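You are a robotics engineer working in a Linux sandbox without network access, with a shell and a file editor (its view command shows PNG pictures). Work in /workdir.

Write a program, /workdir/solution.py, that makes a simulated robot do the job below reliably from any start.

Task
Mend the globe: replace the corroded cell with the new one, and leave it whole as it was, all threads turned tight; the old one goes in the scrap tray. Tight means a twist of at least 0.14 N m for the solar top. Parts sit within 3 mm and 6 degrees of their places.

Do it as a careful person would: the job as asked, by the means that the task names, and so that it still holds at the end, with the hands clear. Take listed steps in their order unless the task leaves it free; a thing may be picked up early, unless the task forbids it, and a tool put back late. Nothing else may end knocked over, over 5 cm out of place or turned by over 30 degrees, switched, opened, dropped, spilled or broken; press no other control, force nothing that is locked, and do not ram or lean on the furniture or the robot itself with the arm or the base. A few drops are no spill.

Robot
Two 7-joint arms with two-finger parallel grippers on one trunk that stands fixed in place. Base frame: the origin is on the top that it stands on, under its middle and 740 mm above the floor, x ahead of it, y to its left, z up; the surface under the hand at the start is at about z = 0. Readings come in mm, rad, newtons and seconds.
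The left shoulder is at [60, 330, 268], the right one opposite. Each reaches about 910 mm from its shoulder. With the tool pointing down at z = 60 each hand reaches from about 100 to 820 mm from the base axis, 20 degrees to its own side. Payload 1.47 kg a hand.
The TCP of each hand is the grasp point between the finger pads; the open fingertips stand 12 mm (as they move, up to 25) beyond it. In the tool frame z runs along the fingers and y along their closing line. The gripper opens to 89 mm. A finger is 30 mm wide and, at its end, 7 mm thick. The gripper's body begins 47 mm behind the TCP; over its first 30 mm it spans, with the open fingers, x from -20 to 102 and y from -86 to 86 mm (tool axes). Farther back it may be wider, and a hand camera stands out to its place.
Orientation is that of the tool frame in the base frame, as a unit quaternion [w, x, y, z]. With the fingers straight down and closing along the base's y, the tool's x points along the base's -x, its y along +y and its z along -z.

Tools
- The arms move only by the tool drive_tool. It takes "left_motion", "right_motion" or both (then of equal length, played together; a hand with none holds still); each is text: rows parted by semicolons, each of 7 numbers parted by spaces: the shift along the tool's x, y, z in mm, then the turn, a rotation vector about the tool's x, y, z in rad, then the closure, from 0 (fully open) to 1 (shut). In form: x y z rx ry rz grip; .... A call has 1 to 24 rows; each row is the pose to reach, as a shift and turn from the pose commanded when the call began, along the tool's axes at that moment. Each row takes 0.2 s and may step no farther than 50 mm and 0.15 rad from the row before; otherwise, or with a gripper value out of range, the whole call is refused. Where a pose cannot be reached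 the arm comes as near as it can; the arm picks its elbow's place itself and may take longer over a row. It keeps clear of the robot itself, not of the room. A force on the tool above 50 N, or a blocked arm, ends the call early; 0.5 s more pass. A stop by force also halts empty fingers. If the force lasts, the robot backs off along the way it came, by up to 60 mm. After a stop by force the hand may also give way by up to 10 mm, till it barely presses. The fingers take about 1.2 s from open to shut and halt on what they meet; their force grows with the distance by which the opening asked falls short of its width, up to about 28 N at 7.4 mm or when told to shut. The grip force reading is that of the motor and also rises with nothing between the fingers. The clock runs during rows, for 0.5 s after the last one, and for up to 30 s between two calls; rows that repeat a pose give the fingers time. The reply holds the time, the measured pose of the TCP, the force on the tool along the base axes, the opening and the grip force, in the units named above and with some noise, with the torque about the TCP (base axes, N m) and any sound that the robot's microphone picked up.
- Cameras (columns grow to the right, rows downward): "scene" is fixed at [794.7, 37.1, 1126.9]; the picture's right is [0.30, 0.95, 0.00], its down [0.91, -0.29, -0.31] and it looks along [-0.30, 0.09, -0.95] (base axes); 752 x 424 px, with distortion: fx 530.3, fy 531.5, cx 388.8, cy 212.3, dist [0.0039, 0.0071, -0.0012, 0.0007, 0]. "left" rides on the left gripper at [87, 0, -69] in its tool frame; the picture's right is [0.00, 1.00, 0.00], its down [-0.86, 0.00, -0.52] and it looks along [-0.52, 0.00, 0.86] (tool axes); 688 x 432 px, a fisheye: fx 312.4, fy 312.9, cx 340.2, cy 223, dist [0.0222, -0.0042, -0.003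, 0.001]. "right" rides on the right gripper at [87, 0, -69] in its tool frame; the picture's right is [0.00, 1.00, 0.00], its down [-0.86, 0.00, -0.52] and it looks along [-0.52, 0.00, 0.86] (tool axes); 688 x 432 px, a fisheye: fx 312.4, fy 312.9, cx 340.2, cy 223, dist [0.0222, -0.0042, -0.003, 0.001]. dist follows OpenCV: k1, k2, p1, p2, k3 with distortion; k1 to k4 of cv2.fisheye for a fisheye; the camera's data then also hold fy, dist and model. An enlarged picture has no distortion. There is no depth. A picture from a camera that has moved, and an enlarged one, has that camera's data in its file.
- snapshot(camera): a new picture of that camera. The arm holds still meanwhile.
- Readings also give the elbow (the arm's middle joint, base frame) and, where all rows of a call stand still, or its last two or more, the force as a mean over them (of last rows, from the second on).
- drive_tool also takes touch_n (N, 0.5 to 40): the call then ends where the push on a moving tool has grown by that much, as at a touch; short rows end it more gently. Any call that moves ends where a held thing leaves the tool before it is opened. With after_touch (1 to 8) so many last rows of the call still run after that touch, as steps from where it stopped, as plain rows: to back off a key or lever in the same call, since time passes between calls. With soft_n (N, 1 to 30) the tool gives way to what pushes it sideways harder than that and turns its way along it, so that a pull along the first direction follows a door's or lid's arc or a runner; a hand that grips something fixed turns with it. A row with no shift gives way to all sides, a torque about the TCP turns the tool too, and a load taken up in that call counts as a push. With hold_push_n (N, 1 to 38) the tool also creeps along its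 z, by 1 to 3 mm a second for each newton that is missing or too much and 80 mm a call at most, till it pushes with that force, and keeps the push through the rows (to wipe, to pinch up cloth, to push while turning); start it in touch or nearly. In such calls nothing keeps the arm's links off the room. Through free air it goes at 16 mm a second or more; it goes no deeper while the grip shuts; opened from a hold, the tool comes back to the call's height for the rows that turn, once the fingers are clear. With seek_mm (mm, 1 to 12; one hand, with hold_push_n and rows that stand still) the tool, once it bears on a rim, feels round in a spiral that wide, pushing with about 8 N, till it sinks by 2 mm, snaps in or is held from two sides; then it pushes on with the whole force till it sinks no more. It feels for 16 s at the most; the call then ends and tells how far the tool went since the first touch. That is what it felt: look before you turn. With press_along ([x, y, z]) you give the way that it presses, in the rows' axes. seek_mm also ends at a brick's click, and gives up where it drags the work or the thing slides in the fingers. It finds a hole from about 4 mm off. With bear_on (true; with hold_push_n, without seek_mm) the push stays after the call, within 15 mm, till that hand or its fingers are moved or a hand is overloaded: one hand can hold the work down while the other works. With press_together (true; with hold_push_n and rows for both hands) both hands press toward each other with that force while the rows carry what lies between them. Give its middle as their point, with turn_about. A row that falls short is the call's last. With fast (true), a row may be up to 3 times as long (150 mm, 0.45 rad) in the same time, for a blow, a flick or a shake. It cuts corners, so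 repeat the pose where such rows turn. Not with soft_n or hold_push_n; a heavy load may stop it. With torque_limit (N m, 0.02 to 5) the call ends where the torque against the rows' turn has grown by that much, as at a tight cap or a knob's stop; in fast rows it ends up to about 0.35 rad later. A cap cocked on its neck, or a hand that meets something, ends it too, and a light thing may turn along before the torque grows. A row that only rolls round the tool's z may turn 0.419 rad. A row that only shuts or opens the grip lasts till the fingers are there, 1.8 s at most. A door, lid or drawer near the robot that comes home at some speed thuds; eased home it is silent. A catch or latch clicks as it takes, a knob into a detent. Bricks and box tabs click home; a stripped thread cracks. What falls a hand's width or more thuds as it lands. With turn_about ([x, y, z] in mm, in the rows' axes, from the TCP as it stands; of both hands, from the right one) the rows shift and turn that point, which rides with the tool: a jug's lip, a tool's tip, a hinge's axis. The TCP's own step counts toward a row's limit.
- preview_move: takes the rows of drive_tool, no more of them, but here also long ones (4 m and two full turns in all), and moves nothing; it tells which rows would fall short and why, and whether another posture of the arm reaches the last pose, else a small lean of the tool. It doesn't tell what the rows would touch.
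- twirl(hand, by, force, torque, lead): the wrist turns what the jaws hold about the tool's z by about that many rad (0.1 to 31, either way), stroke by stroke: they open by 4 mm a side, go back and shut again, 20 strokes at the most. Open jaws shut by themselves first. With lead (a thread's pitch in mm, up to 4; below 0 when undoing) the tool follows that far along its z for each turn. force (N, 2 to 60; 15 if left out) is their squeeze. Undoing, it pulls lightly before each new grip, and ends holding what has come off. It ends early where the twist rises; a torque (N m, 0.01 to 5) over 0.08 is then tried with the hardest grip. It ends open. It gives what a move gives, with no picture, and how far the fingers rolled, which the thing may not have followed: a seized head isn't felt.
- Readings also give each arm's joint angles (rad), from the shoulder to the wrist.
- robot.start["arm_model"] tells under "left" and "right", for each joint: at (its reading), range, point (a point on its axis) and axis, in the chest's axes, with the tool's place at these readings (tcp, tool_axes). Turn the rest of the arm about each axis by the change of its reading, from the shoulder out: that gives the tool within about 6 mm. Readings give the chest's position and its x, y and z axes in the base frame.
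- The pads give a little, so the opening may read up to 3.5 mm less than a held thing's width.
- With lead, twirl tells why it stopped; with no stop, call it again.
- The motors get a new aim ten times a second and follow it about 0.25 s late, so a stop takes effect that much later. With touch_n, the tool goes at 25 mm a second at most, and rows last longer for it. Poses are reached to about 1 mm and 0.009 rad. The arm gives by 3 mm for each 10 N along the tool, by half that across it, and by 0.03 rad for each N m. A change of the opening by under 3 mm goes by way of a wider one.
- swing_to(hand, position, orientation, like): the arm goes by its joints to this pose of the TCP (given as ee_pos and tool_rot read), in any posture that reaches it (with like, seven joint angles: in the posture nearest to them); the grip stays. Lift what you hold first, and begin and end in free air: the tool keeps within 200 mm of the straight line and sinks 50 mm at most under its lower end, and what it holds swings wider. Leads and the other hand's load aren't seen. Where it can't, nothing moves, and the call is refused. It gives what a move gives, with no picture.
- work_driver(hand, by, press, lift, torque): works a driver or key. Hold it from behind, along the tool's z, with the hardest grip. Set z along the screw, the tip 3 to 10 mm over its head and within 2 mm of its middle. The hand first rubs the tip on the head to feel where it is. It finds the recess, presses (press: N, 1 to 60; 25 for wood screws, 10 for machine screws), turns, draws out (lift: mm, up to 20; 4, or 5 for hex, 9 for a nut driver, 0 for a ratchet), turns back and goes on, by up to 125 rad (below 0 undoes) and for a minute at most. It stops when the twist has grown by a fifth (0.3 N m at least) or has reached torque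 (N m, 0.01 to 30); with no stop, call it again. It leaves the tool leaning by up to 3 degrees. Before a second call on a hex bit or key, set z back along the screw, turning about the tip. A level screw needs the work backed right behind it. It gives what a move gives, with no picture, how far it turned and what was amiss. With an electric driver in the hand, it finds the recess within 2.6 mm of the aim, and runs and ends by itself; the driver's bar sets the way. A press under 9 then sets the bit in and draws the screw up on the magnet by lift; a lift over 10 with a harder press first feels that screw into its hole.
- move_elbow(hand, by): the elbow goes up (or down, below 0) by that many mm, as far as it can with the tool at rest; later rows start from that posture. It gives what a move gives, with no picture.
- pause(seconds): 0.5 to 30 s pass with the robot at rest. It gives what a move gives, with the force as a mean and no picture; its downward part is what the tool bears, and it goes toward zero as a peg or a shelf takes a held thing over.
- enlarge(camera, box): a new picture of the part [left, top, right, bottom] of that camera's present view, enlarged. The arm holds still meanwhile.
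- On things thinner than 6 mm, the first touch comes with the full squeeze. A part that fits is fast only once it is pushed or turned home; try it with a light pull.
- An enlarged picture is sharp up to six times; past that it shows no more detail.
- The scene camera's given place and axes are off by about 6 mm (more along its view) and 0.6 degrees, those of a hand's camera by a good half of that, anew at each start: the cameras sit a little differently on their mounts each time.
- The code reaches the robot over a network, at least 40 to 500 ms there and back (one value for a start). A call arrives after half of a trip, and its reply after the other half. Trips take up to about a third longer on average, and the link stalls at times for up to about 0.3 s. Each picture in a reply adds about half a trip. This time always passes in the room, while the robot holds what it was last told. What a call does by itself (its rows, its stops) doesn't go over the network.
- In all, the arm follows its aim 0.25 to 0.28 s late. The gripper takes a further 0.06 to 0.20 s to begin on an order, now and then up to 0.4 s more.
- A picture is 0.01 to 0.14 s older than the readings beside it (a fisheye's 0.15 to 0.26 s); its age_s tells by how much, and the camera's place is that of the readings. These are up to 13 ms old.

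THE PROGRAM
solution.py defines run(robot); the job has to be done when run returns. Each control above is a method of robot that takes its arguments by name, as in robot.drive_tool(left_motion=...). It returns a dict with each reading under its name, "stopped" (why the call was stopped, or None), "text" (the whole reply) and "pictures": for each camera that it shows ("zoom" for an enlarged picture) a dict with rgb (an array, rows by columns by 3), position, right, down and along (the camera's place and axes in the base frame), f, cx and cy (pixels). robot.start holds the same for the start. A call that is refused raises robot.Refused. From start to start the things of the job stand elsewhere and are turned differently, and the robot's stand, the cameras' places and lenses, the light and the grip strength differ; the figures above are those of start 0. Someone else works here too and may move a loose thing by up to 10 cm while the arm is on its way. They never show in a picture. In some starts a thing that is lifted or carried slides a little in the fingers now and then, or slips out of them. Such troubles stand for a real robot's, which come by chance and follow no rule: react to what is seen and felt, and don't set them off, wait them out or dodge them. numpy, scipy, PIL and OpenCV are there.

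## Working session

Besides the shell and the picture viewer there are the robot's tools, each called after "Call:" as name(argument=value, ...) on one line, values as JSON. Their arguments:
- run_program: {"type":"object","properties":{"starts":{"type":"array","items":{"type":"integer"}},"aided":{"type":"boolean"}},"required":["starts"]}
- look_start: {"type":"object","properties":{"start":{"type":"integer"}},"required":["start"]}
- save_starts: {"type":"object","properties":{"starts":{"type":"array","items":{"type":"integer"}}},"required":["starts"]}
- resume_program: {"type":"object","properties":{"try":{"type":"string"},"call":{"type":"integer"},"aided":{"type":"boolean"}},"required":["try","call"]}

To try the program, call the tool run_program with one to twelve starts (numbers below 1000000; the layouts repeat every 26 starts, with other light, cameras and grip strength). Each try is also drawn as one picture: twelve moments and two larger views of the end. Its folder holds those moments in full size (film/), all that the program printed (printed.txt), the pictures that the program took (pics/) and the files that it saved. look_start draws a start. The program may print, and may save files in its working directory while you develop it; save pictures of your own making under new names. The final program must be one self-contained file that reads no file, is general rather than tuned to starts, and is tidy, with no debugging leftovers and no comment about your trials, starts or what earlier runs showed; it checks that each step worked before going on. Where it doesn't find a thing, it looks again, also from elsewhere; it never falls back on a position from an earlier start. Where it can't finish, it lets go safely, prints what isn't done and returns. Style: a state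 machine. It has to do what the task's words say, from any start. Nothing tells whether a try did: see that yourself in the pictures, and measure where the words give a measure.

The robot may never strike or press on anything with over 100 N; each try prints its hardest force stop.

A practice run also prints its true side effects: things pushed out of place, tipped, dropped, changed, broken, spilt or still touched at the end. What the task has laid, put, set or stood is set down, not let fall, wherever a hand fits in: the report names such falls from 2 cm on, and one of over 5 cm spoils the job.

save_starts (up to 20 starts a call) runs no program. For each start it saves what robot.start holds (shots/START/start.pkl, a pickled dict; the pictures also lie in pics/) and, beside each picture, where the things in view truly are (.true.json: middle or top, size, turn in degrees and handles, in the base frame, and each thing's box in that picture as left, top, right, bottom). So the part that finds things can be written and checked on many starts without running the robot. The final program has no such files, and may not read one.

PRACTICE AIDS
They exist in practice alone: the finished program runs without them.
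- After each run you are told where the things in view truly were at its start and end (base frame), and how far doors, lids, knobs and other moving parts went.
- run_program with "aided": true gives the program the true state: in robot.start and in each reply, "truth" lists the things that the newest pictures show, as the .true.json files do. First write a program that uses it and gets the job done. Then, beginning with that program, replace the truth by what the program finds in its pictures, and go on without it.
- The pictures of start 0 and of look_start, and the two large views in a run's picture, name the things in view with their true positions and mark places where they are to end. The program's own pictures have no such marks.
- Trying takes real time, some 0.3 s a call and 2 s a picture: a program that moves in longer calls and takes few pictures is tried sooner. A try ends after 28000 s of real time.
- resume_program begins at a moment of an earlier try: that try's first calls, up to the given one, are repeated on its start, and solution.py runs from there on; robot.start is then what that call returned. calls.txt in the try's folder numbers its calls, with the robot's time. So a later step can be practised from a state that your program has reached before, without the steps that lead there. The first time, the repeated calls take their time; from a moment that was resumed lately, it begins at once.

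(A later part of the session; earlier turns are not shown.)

```bash
cd /workdir && cat src/b_motion.py
```

```text
# ---------------------------------------------------------------------------- the hands

# Where a hand is, seen from its shoulder. twist: the bearing of its camera side against the
# arm's own; pitch: how far its fingers are tipped from straight down towards the camera side.
Posture = namedtuple("Posture", "radius azimuth height twist pitch")

# How a part is held: its width between the fingers, and the pitch and the twists with which
# it may be set down; hang is how far below the TCP it then stands.
Hold = namedtuple("Hold", "part width hang pitch twists")

WIDE_OPEN = 89.0
FINGERTIPS = 25.0  # how far beyond the TCP the shut fingers end
FINGER_ROOM = 25.0  # how much wider than a part the fingers open to pass it
SHOULDER_HEIGHT = 268.0
UPPER_ARM, FOREARM = 298.0, 351.0
WRIST_BACK, WRIST_ASIDE = 247.0, 76.0
STRETCH = 625.0
TWIST_LIMIT = 2.2
TWISTS = np.linspace(-TWIST_LIMIT, TWIST_LIMIT, 37)
SIDEWAYS = np.array([-1.5, -1.2, 1.2, 1.5])  # twists at which the hand can be laid nearly level
TIP_PITCH = -0.47
GIVE = np.array([0.15, 0.15, 0.3])


def upright_hold(part):
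    return Hold(part, 2 * part.radius, part.grasp, 0.0, TWISTS)


def tool_axes(heading, pitch):
    forward = level(heading)
    return np.column_stack([forward, np.cross(forward, UP), -UP]) @ turned([0, pitch, 0])


def wrist_offset(posture):
    """How far the wrist lies nearer the shoulder than the TCP, and how far above it."""
    return (WRIST_ASIDE + WRIST_BACK * math.sin(posture.pitch) * math.cos(posture.twist),
            WRIST_BACK * math.cos(posture.pitch))


def reach(posture):
    """The largest radius that the arm reaches at this posture's height."""
    nearer, above = wrist_offset(posture)
    return nearer + math.sqrt(max(STRETCH ** 2 - (posture.height + above - SHOULDER_HEIGHT) ** 2, 0))


def ceiling(posture):
    """The largest height that the arm reaches at this posture's radius."""
    nearer, above = wrist_offset(posture)
    return SHOULDER_HEIGHT - above + math.sqrt(max(STRETCH ** 2 - (posture.radius - nearer) ** 2, 0))


def between(start, end):
    """Postures from start to end, both included, a row of motion apart."""
    change = Posture(*np.subtract(end, start))
    shift = math.hypot(change.radius, max(start.radius, end.radius) * change.azimuth, change.height)
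    turn = math.hypot(change.azimuth + change.twist, change.pitch)
    return [Posture(*step) for step in np.linspace(start, end, 2 + int(max(shift / 40, turn / 0.13)))]


class Link:
    """The robot with its latest readings, the last sound of the cap's catch, and where parts have fallen."""

    def __init__(self, robot):
        self.robot = robot
        self.readings = dict(robot.start)
        self.catch = None
        self.fallen = {}

    def call(self, tool, **arguments):
        try:
            reply = getattr(self.robot, tool)(**arguments)
        except self.robot.Refused as refusal:
            raise Trouble(f"{tool} was refused: {refusal}") from refusal
        self.readings.update(reply)
        for heard in re.findall("heard:.*", reply["text"]):
            self.catch = [self.catch, *re.findall("snap|pop", heard)][-1]
        return reply

    def look(self, camera, mount=np.zeros(6)):
        return View(self.call("snapshot", camera=camera)["pictures"][camera], mount)


class Hand:
    """One arm with its gripper and camera."""

    def __init__(self, link, name):
        self.link, self.name = link, name
        self.side = 1 if name == "right" else -1
        self.base = at_height(link.readings["arm_model"][name]["point"][0], 0)
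        self.rest = Posture(280, -0.35 * self.side, 380, self.side, 0)
        self.opening = WIDE_OPEN
        self.mount = np.zeros(6)
        self.calibrated = False
        self.hold = None
        self.loaded = False

    def reading(self, name):
        return np.array(self.link.readings[f"{self.name}_{name}"], float)

    @property
    def position(self):
        return self.reading("ee_pos")

    @property
    def axes(self):
        return Rotation.from_quat(np.roll(self.reading("tool_rot"), -1)).as_matrix()

    @property
    def posture(self):
        axes = self.axes
        heading = bearing(axes[:, 1]) + math.pi / 2
        roll = -self.side * self.reading("joint angles")[6]
        twist = roll + wrap(heading - bearing(self.position - self.base) - roll)
        return self.posture_at(self.position, twist, math.atan2(axes[:, 2] @ level(heading), -axes[2, 2]))

    @property
    def retreat(self):
        """The way out for the hand: up, or back along its fingers if it is tipped back."""
        return -self.axes[:, 2] if self.posture.pitch < -0.2 else UP

    @property
    def holding(self):
        return -5 < self.reading("grip_width") - self.hold.width < 1.6

    def twist_for(self, heading, point):
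        return wrap(heading - bearing(point - self.base))

    def posture_at(self, point, twist, pitch=0.0):
        offset = point - self.base
        return Posture(norm(offset[:2]), bearing(offset), point[2], twist, pitch)

    def pose_of(self, posture):
        return (self.base + posture.radius * level(posture.azimuth) + posture.height * UP,
                tool_axes(posture.azimuth + posture.twist, posture.pitch))

    def look(self):
        """A view from the hand, once it has come to rest."""
        self.link.call("pause", seconds=0.5)
        return self.link.look(self.name, self.mount)

    def drive(self, rows, **options):
        """Play rows of shift and turn with the present opening."""
        closure = max(1 - self.opening / WIDE_OPEN, 0)
        motion = ";".join(" ".join(f"{value:.4f}" for value in (*row, closure)) for row in rows)
        reply = self.link.call("drive_tool", **{f"{self.name}_motion": motion}, **options)
        if self.loaded and not self.holding:
            self.loaded = False
            self.link.fallen[self.hold.part] = at_height(self.position, 0)
            raise Trouble(f"the {self.hold.part.name} slipped out of the hand")
        return reply

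    def follow(self, postures):
        """Move through free air by way of these postures."""
        poses = [self.pose_of(posture) for posture in postures]
        while poses:
            position, axes = self.position, self.axes
            rows = []
            for point, aim in poses[:24]:
                row = np.r_[(point - position) @ axes, Rotation.from_matrix(axes.T @ aim).as_rotvec()]
                if rows and (norm(row[3:]) > 2.9 or norm(row[3:] - rows[-1][3:]) > 0.148):
                    break
                rows.append(row)
            if self.drive(rows)["stopped"] or norm(self.position - poses[len(rows) - 1][0]) > 8:
                raise Trouble(f"the {self.name} arm did not get where it was sent")
            poses = poses[len(rows) - 1:] if len(rows) < len(poses) else []

    def move(self, posture):
        self.follow(between(self.posture, posture)[1:] + [posture])

    def settle(self, point, twist=None, pitch=0.0):
        """Bring the TCP exactly to a point near by."""
        posture = self.posture_at(point, self.posture.twist if twist is None else twist, pitch)
        for _ in range(4):
            self.move(posture)
            if norm(self.position - point) < 0.5:
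                break

    def shift(self, by, step=20.0, **options):
        """Move in a straight line; return the reply to the last call."""
        count = max(1, math.ceil(norm(by) / step))
        stride = np.r_[by @ self.axes / count, np.zeros(3)]
        for done in range(0, count, 24):
            reply = self.drive([stride * (row + 1) for row in range(min(24, count - done))], **options)
            if reply["stopped"]:
                break
        return reply

    def lower(self, depth, force, step=3.0):
        """Go down by at most this depth; tell whether something was met."""
        return bool(self.shift(-depth * UP, step, touch_n=force)["stopped"])

    def roll(self, angle, step, **options):
        """Turn about the tool's axis, clockwise from above for a positive angle; tell if it was stopped."""
        count = math.ceil(abs(angle) / step)
        rows = [[0, 0, 0, 0, 0, angle * (row + 1) / count] for row in range(count)]
        return bool(self.drive(rows, **options)["stopped"])

    def grip(self):
        self.opening = 0.0
        self.drive([np.zeros(6)])
        if not self.holding:
            raise Trouble(f"the fingers missed the {self.hold.part.name}")

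    def release(self, opening=WIDE_OPEN):
        self.opening, self.loaded = opening, False
        self.drive([np.zeros(6)])

    def force(self):
        """The mean force on the resting tool."""
        self.drive([np.zeros(6)] * 3)
        return self.reading("force")

    def torque(self):
        """The mean torque about the vertical with which a thread resists being tightened."""
        samples = [self.reading("torque")[2]]
        for _ in range(3):
            self.link.call("pause", seconds=0.5)
            samples.append(self.reading("torque")[2])
        return np.mean(samples)

    def ease(self):
        """Give way to whatever presses on the tool."""
        self.shift(self.force() * GIVE)

    def raise_elbow(self):
        aside = (self.reading("elbow") - self.base) @ level(self.posture.azimuth + math.pi / 2)
        if abs(aside) > 130:
            self.link.call("move_elbow", hand=self.name, by=150)

    def outline(self, posture, opening):
        """Points round the gripper, its camera and the forearm."""
        half = opening / 2 + 8
        wide = max(half + 34, 65)
        points = [*product((-15, 15), (-half, half), (24, 0)),
                  *product((-18, 18), (-half - 15, half + 15), (-22,)),
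                  *product((-20, 20), (-wide, -30, 0, 30, wide), (-47, -77)),
                  *product((60, 102), (-22, 22), (-47, -100))]
        points += [(48 * x, 52 * y, z) for (x, y, _), z in product(COMPASS[::6], (-110, -170, -230, -290))]
        position, axes = self.pose_of(posture)
        shoulder = self.base + SHOULDER_HEIGHT * UP
        wrist = position - WRIST_BACK * axes[:, 2] - WRIST_ASIDE * level(posture.azimuth)
        span = norm(wrist - shoulder)
        bend = math.acos(np.clip((UPPER_ARM ** 2 + span ** 2 - FOREARM ** 2) / (2 * UPPER_ARM * span), -1, 1))
        slope = math.asin((wrist - shoulder)[2] / span) + bend
        elbow = shoulder + UPPER_ARM * (math.cos(slope) * level(bearing(wrist - shoulder)) + math.sin(slope) * UP)
        aside = 50 * level(posture.azimuth + math.pi / 2)
        forearm = np.linspace(wrist, elbow, 7)[:5, None] + [aside, -aside, -60 * UP]
        return np.concatenate([position + np.array(points) @ axes.T, forearm.reshape(-1, 3)])


# ---------------------------------------------------------------------------- the bench

# How a loose part lies: its middle, and the direction in which its upper end points.
Lie = namedtuple("Lie", "middle axis")


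def column_gap(points, foot, radius, height):
    return np.maximum(norm(points[..., :2] - foot[:2]) - radius, points[..., 2] - height)


class Bench:
    """What is known of the things on the table, and how to keep clear of them."""

    def __init__(self, hands):
        self.hands = hands
        self.globe = None
        self.leaflet = None
        self.boxes = {}
        self.parts = {}
        self.views = []
        self.spots = []

    def leaflet_gap(self, points):
        if self.leaflet is None:
            return np.full(points.shape[:-1], np.inf)
        across, back = in_frame(points, self.leaflet)
        run, rise = LEAFLET_RIDGE
        front = (points[..., 2] * run - back * rise) / math.hypot(run, rise)
        rear = (points[..., 2] * (LEAFLET_DEPTH - run) + (back - LEAFLET_DEPTH) * rise) / rise
        return np.max([np.abs(across) - LEAFLET_HALF_WIDTH, front, rear, points[..., 2] - rise], axis=0)

    def globe_gap(self, points):
        if self.globe is None:
            return np.full(points.shape[:-1], np.inf)
        return np.min([norm(points - at_height(self.globe, GLOBE_MIDDLE)) - GLOBE_RADIUS,
                       column_gap(points, self.globe, 55, 20),
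                       column_gap(points, self.globe, TOP.radius, TOP.seat + TOP.length)], axis=0)

    def robot_gap(self, points):
        """The distance from the mast, its foot and the arms' bases."""
        return np.min([column_gap(points, np.zeros(2), 52, 110), column_gap(points, np.array([-25, 0]), 30, np.inf),
                       *(column_gap(points, hand.base, 65, 330) for hand in self.hands)], axis=0)

    def forearm_gap(self, hand, points):
        """The distance between the leaflet and the forearm of a hand that points down at these points."""
        inward = level(np.arctan2(*(hand.base - points).T[1::-1]).T)
        forearm = [points + (WRIST_ASIDE + run) * inward + (WRIST_BACK + 0.6 * run) * UP for run in (0, 50, 100, 150)]
        return self.leaflet_gap(np.array(forearm)).min(axis=0) - 60

    def beyond(self, box, points):
        """How far points are outside the edge of the tray or the board, seen from above."""
        along, across = np.abs(in_frame(points, self.boxes[box]))
        return np.maximum(along - box.length / 2, across - box.width / 2)

    def in_tray(self, place):
        return self.beyond(TRAY, place) < 0

    def gap(self, points, ignore=None):
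        """Each point's distance from the nearest thing but the one to ignore; if that is in the tray, from inside."""
        gaps = [self.leaflet_gap(points) - 10, self.robot_gap(points)]
        if ignore != "globe":
            gaps.append(self.globe_gap(points))
        for box, pose in self.boxes.items():
            aside = self.beyond(box, points)
            if box is BOARD:
                gaps.append(column_gap(points, pose, 18, 24))
            elif ignore in self.parts and self.in_tray(self.parts[ignore].middle):
                aside = -aside - 6
            gaps.append(np.maximum(aside, points[..., 2] - box.height))
        for part, lie in self.parts.items():
            if part is not ignore:
                wide, high = (part.radius, part.length / 2) if lie.axis[2] else (part.radius + 15, part.radius)
                gaps.append(column_gap(points, lie.middle, wide, lie.middle[2] + high))
        return np.min(gaps, axis=0)

    def room(self, hand, postures, opening, ignore=None):
        """The least distance between the arm, in any of these postures, and the things."""
        return self.gap(np.array([hand.outline(posture, opening) for posture in postures]), ignore).min()

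    def strain(self, hand, point):
        """By how many mm a point lies outside the space in which a hand works well."""
        posture = hand.posture_at(point, 0)
        other, = (other for other in self.hands if other is not hand)
        inward = hand.side * posture.azimuth
        behind = max(0, inward - (1.35 if posture.radius > 250 else 2.1), -inward - 1.5)
        return (max(0, posture.radius - reach(posture)) + max(0, 185 - posture.radius) + 400 * behind
                + max(0, 310 - norm((point - other.base)[:2])) + 2 * max(0, 15 - self.forearm_gap(hand, point)))

    def could_lie_at(self, place, view):
        """Whether a place on the table is free, within reach, and not behind the leaflet or the globe in a view."""
        sight = np.linspace(view.origin, place, 80)
        sight = sight[sight[:, 2] > 45]
        return (min(self.strain(hand, at_height(place, 60)) for hand in self.hands) < 50
                and min(self.robot_gap(place), self.globe_gap(place)) > 5
                and (self.leaflet_gap(sight) > 4).all() and (self.globe_gap(sight) > 2).all())

    def best_twist(self, hand, point, opening, ignore=None, pitch=0.0, twists=TWISTS):
        """The twist that leaves the hand most room on its way down to a point."""
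        present = hand.posture.twist
        options = []
        for twist in twists:
            way = [hand.posture_at(point + rise * UP, twist, pitch) for rise in (0, 25, 50, 80)]
            each = self.gap(np.array([hand.outline(posture, opening) for posture in way]), ignore).min(axis=0)
            comfort = min(each.min(), 40) + 0.2 * min(np.sort(each)[:12].mean(), 60)
            options.append((comfort - abs(twist - present) - abs(twist), twist))
        return max(options)[1]

    def awkward_grasps(self, hand, part, lie):
        """The grasps, each as (merit, hold, way out), of a part that is hemmed in, on its side or on its head.

        Tipped back from the part's upper end, the hand can give it a quarter turn and still clear the table.
        Any other grasp serves to put the part down in the open as it is.
        """
        lying, upright = not lie.axis[2], lie.axis[2] > 0
        high, wide = (part.radius, part.length / 2) if lying else (part.length / 2, part.radius)
        rise = max(0, 31 - high)
        grasps = []
        pitches = [TIP_PITCH] if upright else [TIP_PITCH, 0.0]
        for turn, pitch in product(np.arange(0, 6, math.pi / (2 if lying else 6)), pitches):
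            heading = bearing(lie.axis) + turn
            ahead = rise / 2 if pitch else 0
            width = part.length if lying and abs(math.sin(turn)) > 0.5 else 2 * part.radius
            if pitch and not (upright or lying and turn or part is OLD_CELL):
                ahead = max(27 - wide, ahead)
                hold, merit = Hold(part, width, wide + ahead, pitch + math.pi / 2, SIDEWAYS), 12
            else:
                twists = [twist for twist in wrap(SIDEWAYS + turn) if abs(twist) < TWIST_LIMIT]
                hold, merit = Hold(part, width, high + rise, pitch, twists), 10 * pitch - 3 * (width == part.length)
            points = (lie.middle + rise * UP + ahead * level(heading)
                      - np.outer((0, 25, 50, 75), tool_axes(heading, pitch)[:, 2]))
            way = [hand.posture_at(point, hand.twist_for(heading, point), pitch) for point in points]
            room = self.room(hand, way, width + FINGER_ROOM, part)
            if room > 0 and all(abs(step.twist) < TWIST_LIMIT and step.radius < reach(step) for step in way):
                grasps.append((merit + min(room, 15) - abs(abs(way[0].twist) - 1.2), hold, way))
        return grasps

    def route(self, hand, goal):
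        """Postures that take a hand up, across and down to a goal, well clear of the things."""
        start, opening = hand.posture, float(hand.reading("grip_width"))
        hang = (hand.hold.hang + 20) * UP if hand.loaded else 24 * UP
        options = []
        for height, radius in product((130, 190, 250, 280, 320, 360, 410), (None, 235, 420)):
            height = max(height, start.height, goal.height)
            corners = [start._replace(height=height), goal._replace(height=height)]
            if radius:
                corners[1:1] = [corner._replace(radius=radius) for corner in corners]
            across = [step for leg in zip(corners, corners[1:]) for step in between(*leg)]
            across = [step._replace(height=min(height, max(ceiling(step), min(start.height, goal.height))))
                      for step in across]
            lowest = np.array([hand.pose_of(step)[0] - hang for step in across])
            room = min(self.room(hand, across, opening), self.gap(lowest).min() + 25, lowest[:, 2].min() - 40)
            way = [start, *across, goal]
            way = [step for leg in zip(way, way[1:]) for step in between(*leg)[1:]]
            options.append((min(room, 45) - 0.5 * len(way), way))
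        return max(options)[1]

    def free_spot(self, hands, pitch=0.0):
        """A bare place on the table that these hands reach at this pitch, away from everything else."""
        xs, ys = np.arange(-100, 900, 10.0), np.arange(-700, 700, 10.0)
        places = np.stack([*np.meshgrid(xs, ys), np.zeros((len(ys), len(xs)))], axis=-1)
        grey = np.any([view.sample((view.paleness > 0.5) & (view.hsv[1] < 0.25), places) > 0
                       for view in self.views], axis=0)
        floor = np.any([view.sample(view.mask("floor"), places) > 0 for view in self.views], axis=0)
        spoilt = cv2.morphologyEx((floor | ~grey).astype(np.uint8), cv2.MORPH_OPEN, np.ones((3, 3), np.uint8))
        bare = 10 * cv2.distanceTransform(1 - spoilt, cv2.DIST_L2, 5)
        score = np.minimum(np.minimum(bare, self.gap(places + 15 * UP)), 130) - 5 * np.maximum(70 - bare, 0)
        score += 0.5 * np.minimum(self.globe_gap(places + 70 * UP), 130) - 0.1 * norm(places - self.globe)
        for hand in hands:
            other, = (other for other in self.hands if other is not hand)
            radius = norm(places - hand.base)
            score -= np.maximum(radius - 560, 0) + np.maximum(290 - radius, 0) + np.maximum(170 - places[..., 0], 0)
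            score -= np.maximum(400 - norm(places - other.base), 0)
            score -= 2 * np.maximum(60 - self.forearm_gap(hand, places + 28 * UP), 0)
            if pitch > 0:
                azimuth = np.arctan2(*(places - hand.base).T[1::-1]).T
                backs = [math.cos(pitch) * UP - math.sin(pitch) * level(azimuth + twist) for twist in SIDEWAYS]
                lanes = [[self.gap(places + 28 * UP + far * back) for far in (60, 120, 180, 250)] for back in backs]
                score -= 2 * np.maximum(90 - np.min(lanes, axis=1).max(axis=0), 0) + np.maximum(380 - radius, 0)
        for spot in self.spots[-2:]:
            score -= np.maximum(50 - norm(places - spot), 0)
        self.spots.append(places.reshape(-1, 3)[np.argmax(score)])
        return self.spots[-1]
```

```bash
cd /workdir && sed -n 1,370p src/c_job.py
```

```text
# ---------------------------------------------------------------------------- finding things

def find_globe(bench, views):
    """Roughly where the globe stands: a dark, warm-coloured ball on the pale table. None if it isn't seen."""
    places = np.array(list(product(range(-100, 900, 8), range(-700, 700, 8), [GLOBE_MIDDLE])), float)
    places = places[(bench.leaflet_gap(places) > 50) & (bench.robot_gap(places) > 50)]
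    score = np.zeros(len(places))
    for view in views:
        hue, saturation, value = cv2.split(cv2.cvtColor(cv2.blur(view.image, (5, 5)), cv2.COLOR_RGB2HSV))
        dark = despeckled(value) < 0.6
        warm = (hue > 15) & (hue < 70) & (saturation > 0.2)
        sight = view.origin - places
        sight /= norm(sight)[:, None]
        across = np.cross(sight, [1.0, 0.0, 0.0])
        across /= norm(across)[:, None]
        circle = SPOKES[::4] @ np.stack([across, np.cross(sight, across)], axis=1)

        def share(layer, radius):
            return (view.sample(layer, places[:, None] + radius * circle) > 0).mean(axis=1)

        ball = share(dark, 62) * share(dark, 40) * np.minimum(2 * share(warm, 62), 1)
        score += (ball * share(~dark, 90) * np.minimum(2 * share(view.paleness > 0.6, 90), 1)) ** 2
    near = norm(places - places[np.argmax(score)]) < 30
    return at_height(np.average(places[near], axis=0, weights=score[near] ** 4), 0) if score.max() > 0.3 else None


def find_box(bench, box, views):
    """The pose (x, y, yaw) of the tray or the board, or None."""
    def shape(_, pose):
        return np.concatenate([oblong(at_height(pose, height), pose[2], box.length - inset, box.width - inset)
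                               for height, inset in ((0, 6), (box.height, 2))])

    options = []
    for view in views:
        pieces = []
        for outline in view.patches(box.colour):
            place = view.on_plane(centre_of(outline), box.height / 2)
            area = cv2.contourArea(outline.astype(np.float32)) / view.scale(place) ** 2
            if 0.06 < area / (box.length * box.width) < 1.8 and bench.could_lie_at(place, view):
                pieces.append((place, outline))
        for place, _ in pieces:
            outline = np.concatenate([piece for near, piece in pieces if norm(near - place) < 0.8 * box.width])
            guess = [*place[:2], outline_yaw(view, outline, box.height)]
            sightings = [(view, extents(outline))]
            pose, misfit = fit_outline(sightings, shape, guess, [50, 50, 1], 3)
            if misfit + 1 < 12 * view.scale(place):
                options.append(((np.abs(outline_gaps(sightings, shape, pose)).mean() + 1) / view.scale(place), *pose))
    return np.array(min(options)[1:]) if options else None


def spot_part(bench, part, view):
    """Patches that could be a part lying loose on the table, each with its place."""
    hue, saturation, value = view.hsv
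    ground = (view.paleness > 0.4) & (saturation < 0.25) | view.mask("yellow") | (abs(hue - 44) < 19) & (value > 0.9)
    kinds = [(part.colour, 2 * part.radius, min(part.length / 2, 20))]
    if part is TOP:
        kinds = [(TOP.colour, PANEL_SIDE, TOP.length), ("black", TOP.length, TOP.length / 2)]
    found = []
    for colour, width, height in kinds:
        for outline in view.patches(colour):
            place = view.on_plane(centre_of(outline), height)
            narrow, long = sorted(np.add(cv2.minAreaRect(outline.astype(np.float32))[1], 1) / view.scale(place))
            if (0.45 * width < narrow < 1.7 * width and 0.75 * width < long < 1.45 * math.hypot(width, part.length)
                    and bench.could_lie_at(place, view)
                    and (view.sample(ground, at_height(place, 0) + (part.radius + 30) * COMPASS) > 0).mean() > 0.4):
                found.append((place, outline))
    return found


def fit_lie(part, outlines, place, tolerance):
    """How a loose part lies, from its outlines in two views; None if they differ by over so many pixels."""
    views = [view for view, _ in outlines]
    options = []
    for yaw in (None, 0.0, 0.8, 1.6, 2.4):
        def axis(p):
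            return UP if yaw is None else level(p[3])

        def shape(_, p):
            return body(part, p[:3] - part.length / 2 * axis(p), axis(p))

        rest = part.length / 2 if yaw is None else part.radius
        guess, slack = [*place[:2], rest + 1, yaw or 0], [20, 20, 4, 1]
        if part is TOP:
            pose, misfit, _ = fit_dark(views, shape, guess, slack)
        else:
            pose, misfit = fit_outline([(view, extents(outline)) for view, outline in outlines], shape, guess, slack)
        if misfit < tolerance and -11 < pose[2] - rest < 16:
            around = at_height(pose, BOARD.floor) + (part.radius + 4) * COMPASS
            wooden = np.mean([view.sample(view.mask(BOARD.colour), around) > 0 for view in views]) > 0.2
            floor = BOARD.floor if wooden and pose[2] - rest > 1.5 else 0
            options.append((misfit, Lie(at_height(pose, rest + floor), axis(pose))))
            if yaw is None and misfit < 1:
                break
    return min(options, key=lambda option: option[0])[1] if options else None


def patch_at(view, colour, expected, within):
    """The largest patch of a colour that has about the place and size of these points, or None."""
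    pixels = view.project(expected)
    near = [outline for outline in view.patches(colour)
            if norm(centre_of(outline) - centre_of(pixels)) < within * view.scale(expected.mean(axis=0))
            and 0.7 * np.ptp(pixels, axis=0).min() < np.ptp(outline, axis=0).max() < 1.5 * np.ptp(pixels, axis=0).max()]
    return max(near, key=lambda outline: np.ptp(outline, axis=0).prod(), default=None)


def shows_panel(view, middle, normal):
    """Whether the solar panel shows at this place, in its own blue or mirroring the light."""
    hue, saturation, value = view.hsv
    panel = ((hue > 180) & (hue < 260) & (saturation > 0.15) & (value > 0.22)) | (value > 0.9)
    return (view.sample(panel, rings(middle, normal, [(8, 0), (14, 0)])) > 0).mean() > 0.5


def shows_underside(part, view, lie):
    """Whether the end to which a part's axis points is its lower one: hollow, or plain green on the new cell."""
    end = lie.middle + part.length / 2 * lie.axis
    inner, rim = rings(end, lie.axis, [(2, 0), (4.5, 0)]), rings(end, lie.axis, [(part.radius - 4, 0)])
    if part is CAP:
        return np.nanmedian(view.sample(view.hsv[2], inner)) < 0.72 * np.nanmedian(view.sample(view.hsv[2], rim))
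    if part is TOP:
        return not shows_panel(view, end, lie.axis)
    return (view.sample(view.mask(part.colour), inner) > 0).mean() > 0.8


def fit_crown(view, axis):
    """The cap or cell that shows on the globe's neck, and whether it is in its seat; else None, False."""
    for part in (CAP, NEW_CELL, OLD_CELL):
        def shape(_, foot):
            return body(part, foot, UP, np.clip(NECK_HEIGHT - 3 - foot[2], 0, 40))

        seat = at_height(axis, part.seat)
        outline = patch_at(view, part.colour, shape(view, seat), 18)
        if outline is not None:
            foot, _ = fit_outline([(view, extents(outline))], shape, seat, [0.6, 0.6, 2])
            return part, abs(foot[2] - part.seat) < 6
    return None, False


def fit_slide(hand, part, view):
    """By how much the part in a hand has slid down since it was gripped; 0 if the view doesn't tell.

    The top is judged by its panel, and the others by their lower end, which is out of the fingers' shadow.
    """
    def shape(_, p):
        foot = hand.position - (part.grasp + p[0]) * UP
        return oblong(foot + TOP.length * UP, p[1], PANEL_SIDE, PANEL_SIDE) if part is TOP else body(part, foot, UP)

    for guess in (0, 12, 24):
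        outline = patch_at(view, part.colour, shape(view, [guess, 0]), 22)
        if outline is not None:
            yaw = outline_yaw(view, outline, hand.position[2] + part.length - part.grasp - guess)
            seen = np.where((SPOKES[:, 1] < -0.3) | (part is TOP), extents(outline), np.nan)
            (slide, _), misfit = fit_outline([(view, seen)], shape, [guess, yaw], [6, 1], 2)
            if misfit < 2.5 and abs(slide - guess) < 9:
                return max(slide, 0)
    return 0


# ---------------------------------------------------------------------------- the job

VIEWING_HEIGHT = 250.0
THREAD_START = 138.5
FREE_TURN = 7.0
TIGHT = 0.22
STRAIN_LIMIT = 20.0
TRIES = 6


class Job:
    """The state machine. Each state does one step and names the next; inspect looks at the
    globe after every step, whether it worked or not, and decides how to go on."""

    def __init__(self, robot):
        self.link = Link(robot)
        self.hands = [Hand(self.link, name) for name in ("left", "right")]
        self.bench = Bench(self.hands)
        self.hand = None
        self.crown = TOP
        self.searched = defaultdict(list)
        self.scrapped = self.clicked = self.tight = False

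    def run(self):
        state, visits = "survey", Counter()
        while state != "done":
            visits[state] += state != "inspect"
            if visits[state] > TRIES or self.hand and self.hand.loaded:
                self.give_up()
                return
            try:
                state = getattr(self, state)()
            except Trouble as trouble:
                print(f"{state}: {trouble}")
                self.recover()
                state = "survey" if state in ("survey", "inspect") or isinstance(trouble, Astray) else "inspect"
        print("The globe is mended: new cell in, cap clicked home, top tight, old cell in the tray.")

    # ------------------------------------------------------------------------ states

    def survey(self):
        bench = self.bench
        first = not bench.views
        bench.views = [View(picture) for picture in self.link.robot.start["pictures"].values() if first]
        for hand in self.hands:
            self.park(hand)
        bench.views += [self.link.look("scene")] + [hand.look() for hand in self.hands]
        if bench.leaflet is None:
            bench.leaflet = find_leaflet(bench.views)
        for views in self.further_views():
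            bench.views += views
            globe = find_globe(bench, bench.views)
            if globe is not None:
                bench.globe = globe
                bench.boxes = {}
                self.note_boxes(bench.views)
                if TRAY in bench.boxes and (first or views):
                    self.note_part(NEW_CELL, bench.views)
                    return "inspect"
        raise Astray("the globe or the scrap tray is nowhere to be seen")

    def inspect(self):
        bench = self.bench
        self.take_hand(self.at_neck(), None if self.hand else at_height(bench.boxes[TRAY], 100))
        view = self.view_globe()
        covered = self.crown is TOP
        self.crown, seated = fit_crown(view, bench.globe)
        if self.crown is None and TOP not in bench.parts:
            if covered or shows_panel(view, at_height(bench.globe, TOP.seat + TOP.length), UP):
                self.crown = TOP
                return "finish" if self.tight else "take_off_top"
        self.tight = False
        for part in self.link.fallen.keys() - {self.crown, *bench.parts}:
            if not self.clicked or part is TOP:
                self.note_part(part, [view, self.link.look("scene")])
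        if self.crown is CAP:
            return "put_on_top" if self.clicked and seated else "pull_off_cap"
        self.clicked = False
        if self.crown is OLD_CELL or not self.scrapped:
            return "scrap_old_cell"
        return "press_on_cap" if seated else "put_in_new_cell"

    def take_off_top(self):
        hand = self.hand
        low, high = self.twist_range()
        self.take_from_globe(TOP, low)
        for stroke in range(8):
            hand.roll(-0.4, 0.05, hold_push_n=5)
            while hand.posture.twist < high - 0.1:
                hand.roll(max(hand.posture.twist - high, -2.8), 0.3, hold_push_n=4)
            if (stroke + 1) * (high - low) > 11 and self.comes_free():
                self.set_aside()
                return "inspect"
            self.regrip_top(low)
        raise Trouble("the solar top does not come off")

    def pull_off_cap(self):
        self.clicked = False
        self.take_from_globe(CAP)
        self.hand.shift(10 * UP, 1)
        if self.hand.force()[2] < -4:
            self.hand.shift(-10 * UP, 1)
            raise Trouble("the contact cap does not come off")
        self.lift()
        self.set_aside()
        return "inspect"

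    def scrap_old_cell(self):
        over_tray = at_height(self.bench.boxes[TRAY], 100)
        if self.crown is OLD_CELL:
            self.take_hand(self.at_neck(), over_tray)
            self.view_globe()
            self.take_from_globe(OLD_CELL)
            self.lift()
            self.pass_on_unless_reaching(over_tray)
        else:
            self.fetch(OLD_CELL, over_tray)
        self.set_down(self.view_tray())
        seen = spot_part(self.bench, OLD_CELL, self.hand.look())
        self.scrapped = any(self.bench.in_tray(place) for place, _ in seen)
        return "inspect"

    def put_in_new_cell(self):
        if self.crown is NEW_CELL:
            self.take_from_globe(NEW_CELL)
            self.lift()
        else:
            self.fetch(NEW_CELL, self.at_neck())
        self.insert(NEW_CELL.seat)
        self.let_go()
        return "inspect"

    def press_on_cap(self):
        self.fetch(CAP, self.at_neck())
        self.link.catch = None
        self.insert(CAP.seat + 1)
        self.let_go()
        if self.link.catch != "snap":
            self.press_until_click()
        self.clicked = self.link.catch == "snap"
        return "inspect"

    def put_on_top(self):
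        self.fetch(TOP, self.at_neck())
        self.insert(THREAD_START, self.twist_range()[1])
        self.hand.loaded, self.crown = False, TOP
        self.tight = self.screw_down()
        self.let_go()
        return "inspect"

    def finish(self):
        self.park(self.hand)
        return "done"

    # ------------------------------------------------------------------------ when things go wrong

    def recover(self):
        """Leave the hand empty and clear of the things, setting down what it carries."""
        hand = self.hand
        for _ in range(3 if hand else 0):
            try:
                hand.ease()
                if hand.loaded and (self.bench.globe_gap(hand.position) > 30 or self.comes_free()):
                    self.set_aside()
                else:
                    hand.release(hand.opening or hand.reading("grip_width") + FINGER_ROOM)
                    hand.shift(np.clip(min(ceiling(hand.posture), 280) - hand.position[2], 0, 60) * hand.retreat)
                return
            except Trouble as trouble:
                print(f"while clearing the hand: {trouble}")

    def give_up(self):
        hand = self.hand
        with suppress(Trouble):
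            if hand and hand.loaded:
                hand.lower(hand.position[2], 3)
                self.let_go()
        steps = {"the corroded cell is not in the scrap tray": self.scrapped,
                 "the new cell is not in place under its cap": self.clicked,
                 "the solar top is not screwed tight": self.tight}
        print("Not finished: " + "; ".join([step for step, done in steps.items() if not done]
                                           or ["the solar top is not seen to sit right"]))

    # ------------------------------------------------------------------------ getting about

    def at_neck(self):
        return at_height(self.bench.globe, VIEWING_HEIGHT)

    def travel(self, goal, hand=None):
        hand = hand or self.hand
        hand.follow(self.bench.route(hand, goal) + [goal])
        hand.raise_elbow()

    def vantage(self, point, twist):
        """The posture at a point, raised and drawn in as far as the things and the arm's reach demand."""
        for rise in range(0, 220, 20):
            posture = self.hand.posture_at(point + rise * UP, twist)
            posture = posture._replace(radius=np.clip(posture.radius, 190, reach(posture)))
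            if self.bench.room(self.hand, [posture], WIDE_OPEN) > 8:
                break
        return posture

    def park(self, hand):
        if norm(hand.position - hand.pose_of(hand.rest)[0]) > 20:
            self.travel(hand.rest, hand)

    def take_hand(self, first, then=None):
        """Go on with the hand that best reaches a point, and if it can another one, too."""
        def cost(hand):
            points = [first] if then is None else [first, then]
            far = max(norm((point - hand.base)[:2]) for point in points)
```

```bash
cd /workdir && sed -n 371,725p src/c_job.py; cat src/z_dev.py; cat w/s.sh
```

```text
            strains = [self.bench.strain(hand, point) for point in points]
            strains = [strain + 100 * (strain > STRAIN_LIMIT) for strain in strains]
            return 3 * strains[0] + sum(strains) + 0.1 * max(far - 450, 0) + 25 * (hand is not self.hand)

        if self.hand is None or not self.hand.loaded:
            self.hand = min(self.hands, key=cost)
        for other in self.hands:
            if other is not self.hand:
                self.park(other)
        if not self.hand.calibrated and self.bench.strain(self.hand, self.at_neck()) < STRAIN_LIMIT:
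            self.calibrate()

    def pass_on_unless_reaching(self, point):
        """If the hand can't bring its load to a point, leave the load for the other one."""
        if self.bench.strain(self.hand, point) > STRAIN_LIMIT:
            self.set_down(self.bench.free_spot(self.hands))
            raise Trouble(f"the {self.hand.hold.part.name} is left for the other hand")

    # ------------------------------------------------------------------------ looking

    def further_views(self):
        """Lists of new views: at first none, then from one place over the table after another."""
        yield []
        for (radius, azimuth, twist), hand in product(((430, 0.7, 0), (480, 0.1, 0), (260, 1.2, -1.2)), self.hands):
            for other in self.hands:
                if other is not hand:
                    self.park(other)
            hand.release()
            self.travel(Posture(radius, hand.side * azimuth, 370, hand.side * twist, 0), hand)
            yield [hand.look(), self.link.look("scene")]

    def locate_globe(self, view):
        """Measure the globe's axis anew in a view from near by, and return the sighting."""
        bench, doubt = self.bench, 0.3 if self.hand.calibrated else 5
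        axis, misfit, sighting = fit_globe(view, bench.globe, doubt)
        if misfit > 1.5:
            elsewhere = find_globe(bench, [view])
            if elsewhere is not None:
                axis, misfit, sighting = fit_globe(view, elsewhere, doubt)
        if misfit > 2.5:
            raise Astray("the globe is not where it was")
        bench.globe = axis
        return sighting

    def view_globe(self, twist=None):
        """Look down at the globe's neck, past whatever the hand holds."""
        hand, bench = self.hand, self.bench
        if twist is None:
            twist = bench.best_twist(hand, at_height(bench.globe, 165), WIDE_OPEN, "globe")
        for _ in range(3):
            before = bench.globe
            goal = hand.posture_at(self.at_neck() - 30 * level(hand.posture_at(before, 0).azimuth + twist), twist)
            if norm((hand.position - before)[:2]) < 40 and hand.position[2] > 210:
                hand.move(goal)
            else:
                self.travel(goal)
            view = hand.look()
            self.locate_globe(view)
            if norm(bench.globe - before) < 12:
                return view
        raise Astray("the globe does not stay in its place")

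    def view_tray(self):
        """Look down at the scrap tray, and return the middle of its floor."""
        bench = self.bench
        for _ in range(3):
            before = at_height(bench.boxes[TRAY], TRAY.floor)
            self.travel(self.vantage(before + 170 * UP, bench.best_twist(self.hand, before + 60 * UP, 45)))
            pose = find_box(bench, TRAY, [self.hand.look()])
            if pose is None:
                break
            bench.boxes[TRAY] = pose
            if norm(pose[:2] - before[:2]) < 20:
                return at_height(pose, TRAY.floor)
        raise Astray("the scrap tray is not where it was")

    def calibrate(self):
        """Find how the hand's camera sits on its mount, from views of the globe from all sides."""
        hand, bench = self.hand, self.bench
        sightings = []
        for share, height, ahead, aside in ((0.5, 320, -20, 0), (0.95, 250, -25, 35), (0.7, 245, 0, -45),
                                            (0.3, 245, -45, 0), (0.05, 250, -25, 0)):
            twist = np.interp(share, (0, 1), self.twist_range())
            axes = hand.pose_of(hand.posture_at(bench.globe, twist))[1]
            goal = self.vantage(at_height(bench.globe, height) + axes @ [ahead, aside, 0], twist)
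            if bench.strain(hand, hand.pose_of(goal)[0]) < STRAIN_LIMIT:
                self.travel(goal)
                with suppress(Astray):
                    sightings.append(self.locate_globe(hand.look()))
        if len(sightings) < 3:
            raise Astray("the globe does not show from near by")
        hand.mount = fit_mount(sightings, bench.globe)
        hand.calibrated = True
        views = [view for view, _ in sightings]
        bench.views += views
        self.note_boxes(views)

    def note_boxes(self, views):
        for box in (TRAY, BOARD):
            pose = find_box(self.bench, box, views)
            if pose is not None:
                self.bench.boxes[box] = pose

    def note_part(self, part, views):
        """Remember where most of these views show a loose part, or that none does."""
        places = [place for view in views for place, _ in spot_part(self.bench, part, view)
                  if all(norm((place - wrong)[:2]) > 40 for wrong in self.searched[part])]
        self.bench.parts.pop(part, None)
        if places:
            near = self.link.fallen.get(part, self.bench.globe)
            place = max(places, key=lambda one: (norm(one - places) < 40).sum() - norm(one - near) / 500)
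            self.bench.parts[part] = Lie(at_height(place, part.length / 2), UP)

    def examine(self, part, place):
        """Look at a loose part from two sides until it is seen at rest; return how it lies, or None."""
        hand, bench = self.hand, self.bench
        hand.release()
        for _ in range(5):
            twist = bench.best_twist(hand, at_height(place, part.grasp), 2 * part.radius + FINGER_ROOM, part)
            sightings = []
            for rise, turn in ((115, -math.copysign(0.8, twist)), (55, 0)):
                self.travel(self.vantage(at_height(place, part.grasp + rise), twist + turn))
                view = hand.look()
                before = place
                found = [one for one in spot_part(bench, part, view) if norm(one[0] - before) < 160]
                if not found:
                    return None
                place, outline = min(found, key=lambda one: norm(one[0] - before))
                bench.parts[part] = Lie(at_height(place, part.length / 2), UP)
                if norm((place - before)[:2]) > 20:
                    break
                sightings.append((view, outline))
            else:
                lie = fit_lie(part, sightings, place, 1.8 if hand.calibrated else 4.5)
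                if lie:
                    bench.parts[part] = lie if part is OLD_CELL else self.tell_ends(part, lie, view)
                    return bench.parts[part]
        return None

    def tell_ends(self, part, lie, view):
        """The lie of a part with its axis made to point to its upper end; one that has not fallen is upright."""
        if not lie.axis[2]:
            self.link.fallen[part] = lie.middle
            options = []
            for axis in (lie.axis, -lie.axis):
                point = lie.middle + (part.length / 2 + 20) * axis + (part.radius + 45) * UP
                goal = self.vantage(point, self.hand.twist_for(bearing(axis), point))
                if abs(goal.twist) < TWIST_LIMIT:
                    options.append((goal.height / 20 + abs(goal.twist), goal, axis))
            _, goal, axis = min(options)
            self.travel(goal)
            lie, view = lie._replace(axis=axis), self.hand.look()
        return lie._replace(axis=-lie.axis) if part in self.link.fallen and shows_underside(part, view, lie) else lie

    def find(self, part, destination):
        """Look for a loose part, first where it was last seen; end with a hand over it."""
        further = self.further_views()
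        while True:
            if part in self.bench.parts:
                place = self.bench.parts[part].middle
                self.take_hand(at_height(place, part.grasp), destination)
                self.searched[part].append(self.bench.parts.pop(part).middle)
                lie = self.examine(part, place)
                if lie:
                    self.searched[part].clear()
                    return lie
            views = next(further, None)
            if views is None:
                self.searched[part].clear()
                raise Trouble(f"the {part.name} is nowhere to be seen")
            self.note_part(part, views or [self.hand.look(), self.link.look("scene")])

    # ------------------------------------------------------------------------ handling parts

    def close_on(self, hold, point, pitch=0.0):
        """Move along the fingers to a point and grip the part there."""
        hand = self.hand
        hand.hold = hold
        hand.release(hold.width + FINGER_ROOM)
        back = hand.retreat
        depth = (hand.position - point) @ back
        hand.settle(point + depth * back, pitch=pitch)
        if hand.shift((1 - depth) * back, 5, touch_n=6)["stopped"]:
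            short = (hand.position - point) @ back
            if short > 8:
                raise Trouble(f"the hand met something on its way down to the {hold.part.name}")
            point = point + (short + 2) * back
        hand.settle(point, pitch=pitch)
        hand.grip()

    def lift(self):
        part = self.hand.hold.part
        self.hand.loaded = True
        self.crown = None if self.crown is part else self.crown
        self.scrapped = self.scrapped and part is not OLD_CELL
        self.bench.parts.pop(part, None)
        self.hand.shift(55 * self.hand.retreat, 8)

    def let_go(self):
        self.hand.ease()
        self.hand.release(self.hand.hold.width + FINGER_ROOM)
        self.hand.shift(60 * UP, 15)

    def fetch(self, part, destination):
        """Pick up a loose part as it is needed at the destination, with a hand that can bring it there."""
        for _ in range(5):
            lie = self.find(part, destination)
            if part is OLD_CELL:
                self.scrapped = self.bench.in_tray(lie.middle)
            self.pick_up(part, lie)
            if not self.hand.hold.pitch and (lie.axis[2] > 0 or part is OLD_CELL):
                return self.pass_on_unless_reaching(destination)
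            self.set_aside()
        raise Trouble(f"the {part.name} can't be stood upright in the open")

    def pick_up(self, part, lie):
        """Pick up a part: from straight above if it stands upright and clear of the globe, else as best it can be."""
        hand, bench, hold = self.hand, self.bench, upright_hold(part)
        foot = lie.middle - part.length / 2 * UP
        way = [hand.posture_at(foot + (part.grasp + rise) * UP, hand.posture.twist) for rise in (0, 25, 50)]
        room = min(bench.globe_gap(hand.outline(posture, hold.width + FINGER_ROOM)).min() for posture in way)
        if lie.axis[2] <= 0 or room < 0:
            grasps = bench.awkward_grasps(hand, part, lie)
            if grasps:
                _, hold, way = max(grasps, key=lambda grasp: grasp[0])
                self.travel(way[-1])
            elif lie.axis[2] <= 0:
                raise Trouble(f"the hand has no room to take the {part.name} where it lies")
        self.close_on(hold, hand.pose_of(way[0])[0], way[0].pitch)
        self.lift()

    def set_down(self, place):
        """Set the held part on a place, by touch."""
        hand = self.hand
        part, width, hang, pitch, twists = hand.hold
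        twist = self.bench.best_twist(hand, place + hang * UP, width + FINGER_ROOM, None, pitch, twists)
        self.travel(hand.posture_at(place + (hang + 40) * UP, twist, pitch))
        if not hand.lower(75, 3):
            raise Trouble(f"there is nothing to set the {part.name} on")
        self.let_go()
        self.bench.parts[part] = Lie(place + part.length / 2 * UP, UP)

    def set_aside(self):
        self.set_down(self.bench.free_spot([self.hand], self.hand.hold.pitch))

    def take_from_globe(self, part, twist=None):
        self.hand.settle(at_height(self.bench.globe, 222), twist)
        self.close_on(upright_hold(part), at_height(self.bench.globe, part.seat + part.grasp))

    def insert(self, rest, twist=None):
        """Lower the held part onto the globe until its foot is at the height where it comes to rest.

        If a rim holds it up on the way, push a little harder, and then feel round for the way in.
        """
        hand, part = self.hand, self.hand.hold.part
        slide = fit_slide(hand, part, self.view_globe(twist))
        point = at_height(self.bench.globe, rest + part.grasp + slide)
        rim = 10 if part is TOP else 45

        def left():
            return hand.position[2] - point[2]

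        hand.settle(point + 55 * UP)
        hand.settle(point + 45 * UP)
        if not hand.lower(57, 3, step=2.5):
            raise Trouble(f"the {part.name} met nothing on the globe")
        if 3 < left() < rim:
            hand.lower(left() + 5, 6, step=2)
        if 3 < left() < rim:
            hand.drive([np.zeros(6)] * 4, hold_push_n=6, seek_mm=4)
            hand.ease()
            hand.lower(max(left(), 0) + 5, 3, step=2)
        if left() > 10:
            raise Trouble(f"the {part.name} does not go into its place")

    def press_until_click(self):
        """Press on the cap with the shut fingertips, harder if need be, and draw back."""
        hand = self.hand
        hand.release(0.0)
        hand.settle(at_height(self.bench.globe, CAP.seat + CAP.length + FINGERTIPS + 20))
        hand.lower(25, 3)
        for force in (18, 26):
            if self.link.catch != "snap":
                hand.lower(14, force, step=1)
        hand.shift(40 * UP, 10)

    # ------------------------------------------------------------------------ the thread

    def twist_range(self):
        """The widest range of twist in which the hand turns freely on the solar top."""
        hand, runs = self.hand, [[]]
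        grasp = at_height(self.bench.globe, TOP.seat + TOP.grasp)
        for twist in TWISTS:
            if self.bench.room(hand, [hand.posture_at(grasp, twist)], WIDE_OPEN, "globe") > 12:
                runs[-1].append(twist)
            else:
                runs.append([])
        widest = max(runs, key=len)
        if len(widest) < 12:
            raise Trouble("there is no room to turn the solar top")
        return widest[0], widest[-1]

    def regrip_top(self, twist):
        hand = self.hand
        hand.ease()
        height = np.clip(hand.position[2] - TOP.grasp, TOP.seat, THREAD_START) + TOP.grasp
        hand.release(hand.hold.width + FINGER_ROOM)
        while abs(hand.posture.twist - twist) > 0.05:
            hand.roll(np.clip(hand.posture.twist - twist, -2.8, 2.8), 0.4)
        self.locate_globe(hand.look())
        hand.settle(at_height(self.bench.globe, height))
        hand.grip()

    def comes_free(self):
        """Pull lightly on the part in the fingers, and lift it if it follows."""
        hand = self.hand
        hand.ease()
        for _ in range(6):
            hand.shift(1.5 * UP)
            if hand.force()[2] < -3.5:
                return False
        self.lift()
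        return True

    def screw_down(self):
        """Turn the top in the fingers home; tell whether it is tight at the end of its thread.

        Once it resists, it is turned in small steps, with a push that keeps the globe from turning along.
        """
        hand = self.hand
        low, high = self.twist_range()
        turn, small_steps, hard_steps = 0.0, 0, 0
        while turn < 22:
            held_well = TOP.seat - 2 < hand.position[2] - TOP.grasp < THREAD_START + 8
            if not held_well or hand.posture.twist < low + (0.1 if small_steps else 0.8):
                self.regrip_top(high)
            before = hand.posture.twist
            if small_steps:
                hand.roll(0.06, 0.02, hold_push_n=9)
                torque = hand.torque()
                small_steps = 4 if torque > 0.09 else small_steps - 1
                hard_steps += torque > 0.17
                if torque > TIGHT or hard_steps > 5:
                    return turn > FREE_TURN
            else:
                angle = min(before - low - 0.5, 2.8)
                step, limit = (0.28, 0.15) if turn + angle < FREE_TURN else (0.12, 0.08)
                if hand.roll(angle, step, hold_push_n=5, torque_limit=limit) or hand.torque() > 0.08:
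                    small_steps = 4
            turn += max(before - hand.posture.twist, 0.05)
        return False


def run(robot):
    Job(robot).run()


# ======================= development footer
import pickle as _pk, time as _tm, traceback as _tb
np.set_printoptions(precision=2, suppress=True, linewidth=200)
_LOG = open('log.txt', 'w', buffering=1); _print = print; _T = {}; _J = []
def log(*a): _print(*a, file=_LOG)
def print(*a): _print(*a); log('PRINT', *a)
def _tr(n):
    t = _T.get(n); return None if t is None else np.array(t.get('centre', t.get('top')), float)
_call = Link.call
def _c(self, tool, **a):
    r = _call(self, tool, **a)
    for t in r.get('truth') or []: _T[t['name']] = t
    x = [l for l in r['text'].split('\n') if not l.startswith(('left_', 'right_', 'time', 'chest', 'left joints', 'right joints', 'head pan')) and 'as much as was asked' not in l and l and l != 'taken' and 'an f, cx' not in l]
    if x or tool not in ('drive_tool', 'snapshot', 'pause'): log('    >', r.get('time'), tool, str(x)[:260])
    if tool == 'snapshot':
        c = a['camera']; h = [h for h in _J[0].hands if h.name == c]
        with open('looks.pkl', 'ab') as f: _pk.dump(dict(cam=c, time=self.readings['time'], pic={k: v for k, v in r['pictures'][c].items() if k != 'rgb'}, truth=r.get('truth'), T=_T, mount=h[0].mount if h else np.zeros(6), load=h[0].hold.part.name if h and h[0].loaded else None, who=[f.name for f in _tb.extract_stack() if f.filename == _tb.extract_stack()[-1].filename and f.name[0] != '_'], now={k: v for k, v in self.readings.items() if k not in ('pictures', 'truth', 'arm_model')}), f)
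    return r
Link.call = _c
def _st(h): return f"t={h.link.readings['time']} {h.name[0]} p={h.position.round(1)} b={h.posture.twist:.2f} F={h.reading('force')} Mz={h.reading('torque')[2]} w={h.reading('grip_width')} ez={h.reading('elbow')[2]:.0f}"
def _wrapm(cls, n, post=None):
    f = getattr(cls, n)
    def _g(self, *a, **k):
        r = f(self, *a, **k); h = self if cls is Hand else self.hand
        log(f'[{n}]', *[x.name if hasattr(x, 'name') else (x.part.name, *np.round(x[1:4], 2).tolist()) if isinstance(x, Hold) else x for x in a], '->', r, _st(h) if h else '', post(self, a, r) if post else ''); return r
    setattr(cls, n, _g)
def _err(n, p):
    t = _tr(n); return '' if t is None or p is None else f'ERR {n} {np.array(p) - t[:len(p)]}'
_wrapm(Job, 'survey', lambda s, a, r: f"{_err('globe lantern', s.bench.globe[:2])} leaf={s.bench.leaflet} boxes={ {b.name: p for b, p in s.bench.boxes.items()} } parts={ {b.name: p.middle for b, p in s.bench.parts.items()} }")
_wrapm(Job, 'inspect', lambda s, a, r: f"{_err('globe lantern', s.bench.globe[:2])} g={s.bench.globe[:2]} crown={s.crown and s.crown.name}")
_wrapm(Job, 'calibrate', lambda s, a, r: f"{_err('scrap tray', s.bench.boxes[TRAY][:2])} mount={s.hand.mount[:3]} {np.degrees(s.hand.mount[3:])}")
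_wrapm(Job, 'examine', lambda s, a, r: f"{_err(a[0].name, r and r.middle)} {r and (r.middle, r.axis)} tilt={_T.get(a[0].name, {}).get('tilt')}")
for _n in ('close_on', 'insert', 'set_down', 'regrip_top', 'comes_free', 'screw_down', 'recover', 'view_tray', 'press_until_click'): _wrapm(Job, _n)
for _n in ('lower', 'torque', 'roll'): _wrapm(Hand, _n)
_pu = Job.pick_up
def _pick_up(self, part, lie):
    hand = self.hand; foot = lie.middle - part.length / 2 * UP
    way = [hand.posture_at(foot + (part.grasp + rise) * UP, hand.posture.twist) for rise in (0, 25, 50)]
    log('   ROOM', part.name, round(self.bench.room(hand, way, 2 * part.radius + FINGER_ROOM, part), 1), 'globe', round(min(self.bench.globe_gap(hand.outline(p, 2 * part.radius + FINGER_ROOM)).min() for p in way), 1)); return _pu(self, part, lie)
Job.pick_up = _pick_up
_fh = fit_slide
def fit_slide(hand, part, view):
    r = _fh(hand, part, view); t = _tr(part.name)
    log('   held', part.name, round(r, 1), '' if t is None else f"true {hand.axes.T @ (t - part.length / 2 * UP - hand.position) - [0, 0, part.grasp]} tilt {_T[part.name]['tilt']}"); return r
_fg = fit_globe
def fit_globe(*a):
    r = _fg(*a)
    if r[1] > 1: log('   globe misfit', r[0], round(r[1], 2), np.isfinite(r[2][1]).sum())
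    return r
def run(robot):
    job = Job(robot); _J.append(job)
    for t in robot.start.get('truth') or []: _T[t['name']] = t
    try: job.run()
    except Exception: log(_tb.format_exc()); raise
    log('END', job.link.readings['time'], 'cpu', _tm.process_time())
# short log view
cd /workdir; grep -v -e '^\[lower\]' -e '^\[torque\]' -e '^\[roll\]' -e regrip_top -e move_elbow -e "pause \[\]" -e 'torque grew' $1/log.txt | sed 's/ ez=[0-9]*//; s/Mz=[-0-9.]* //; s/array//g; s/Lie(.*) t=/t=/' | cut -c1-${2:-200}
```

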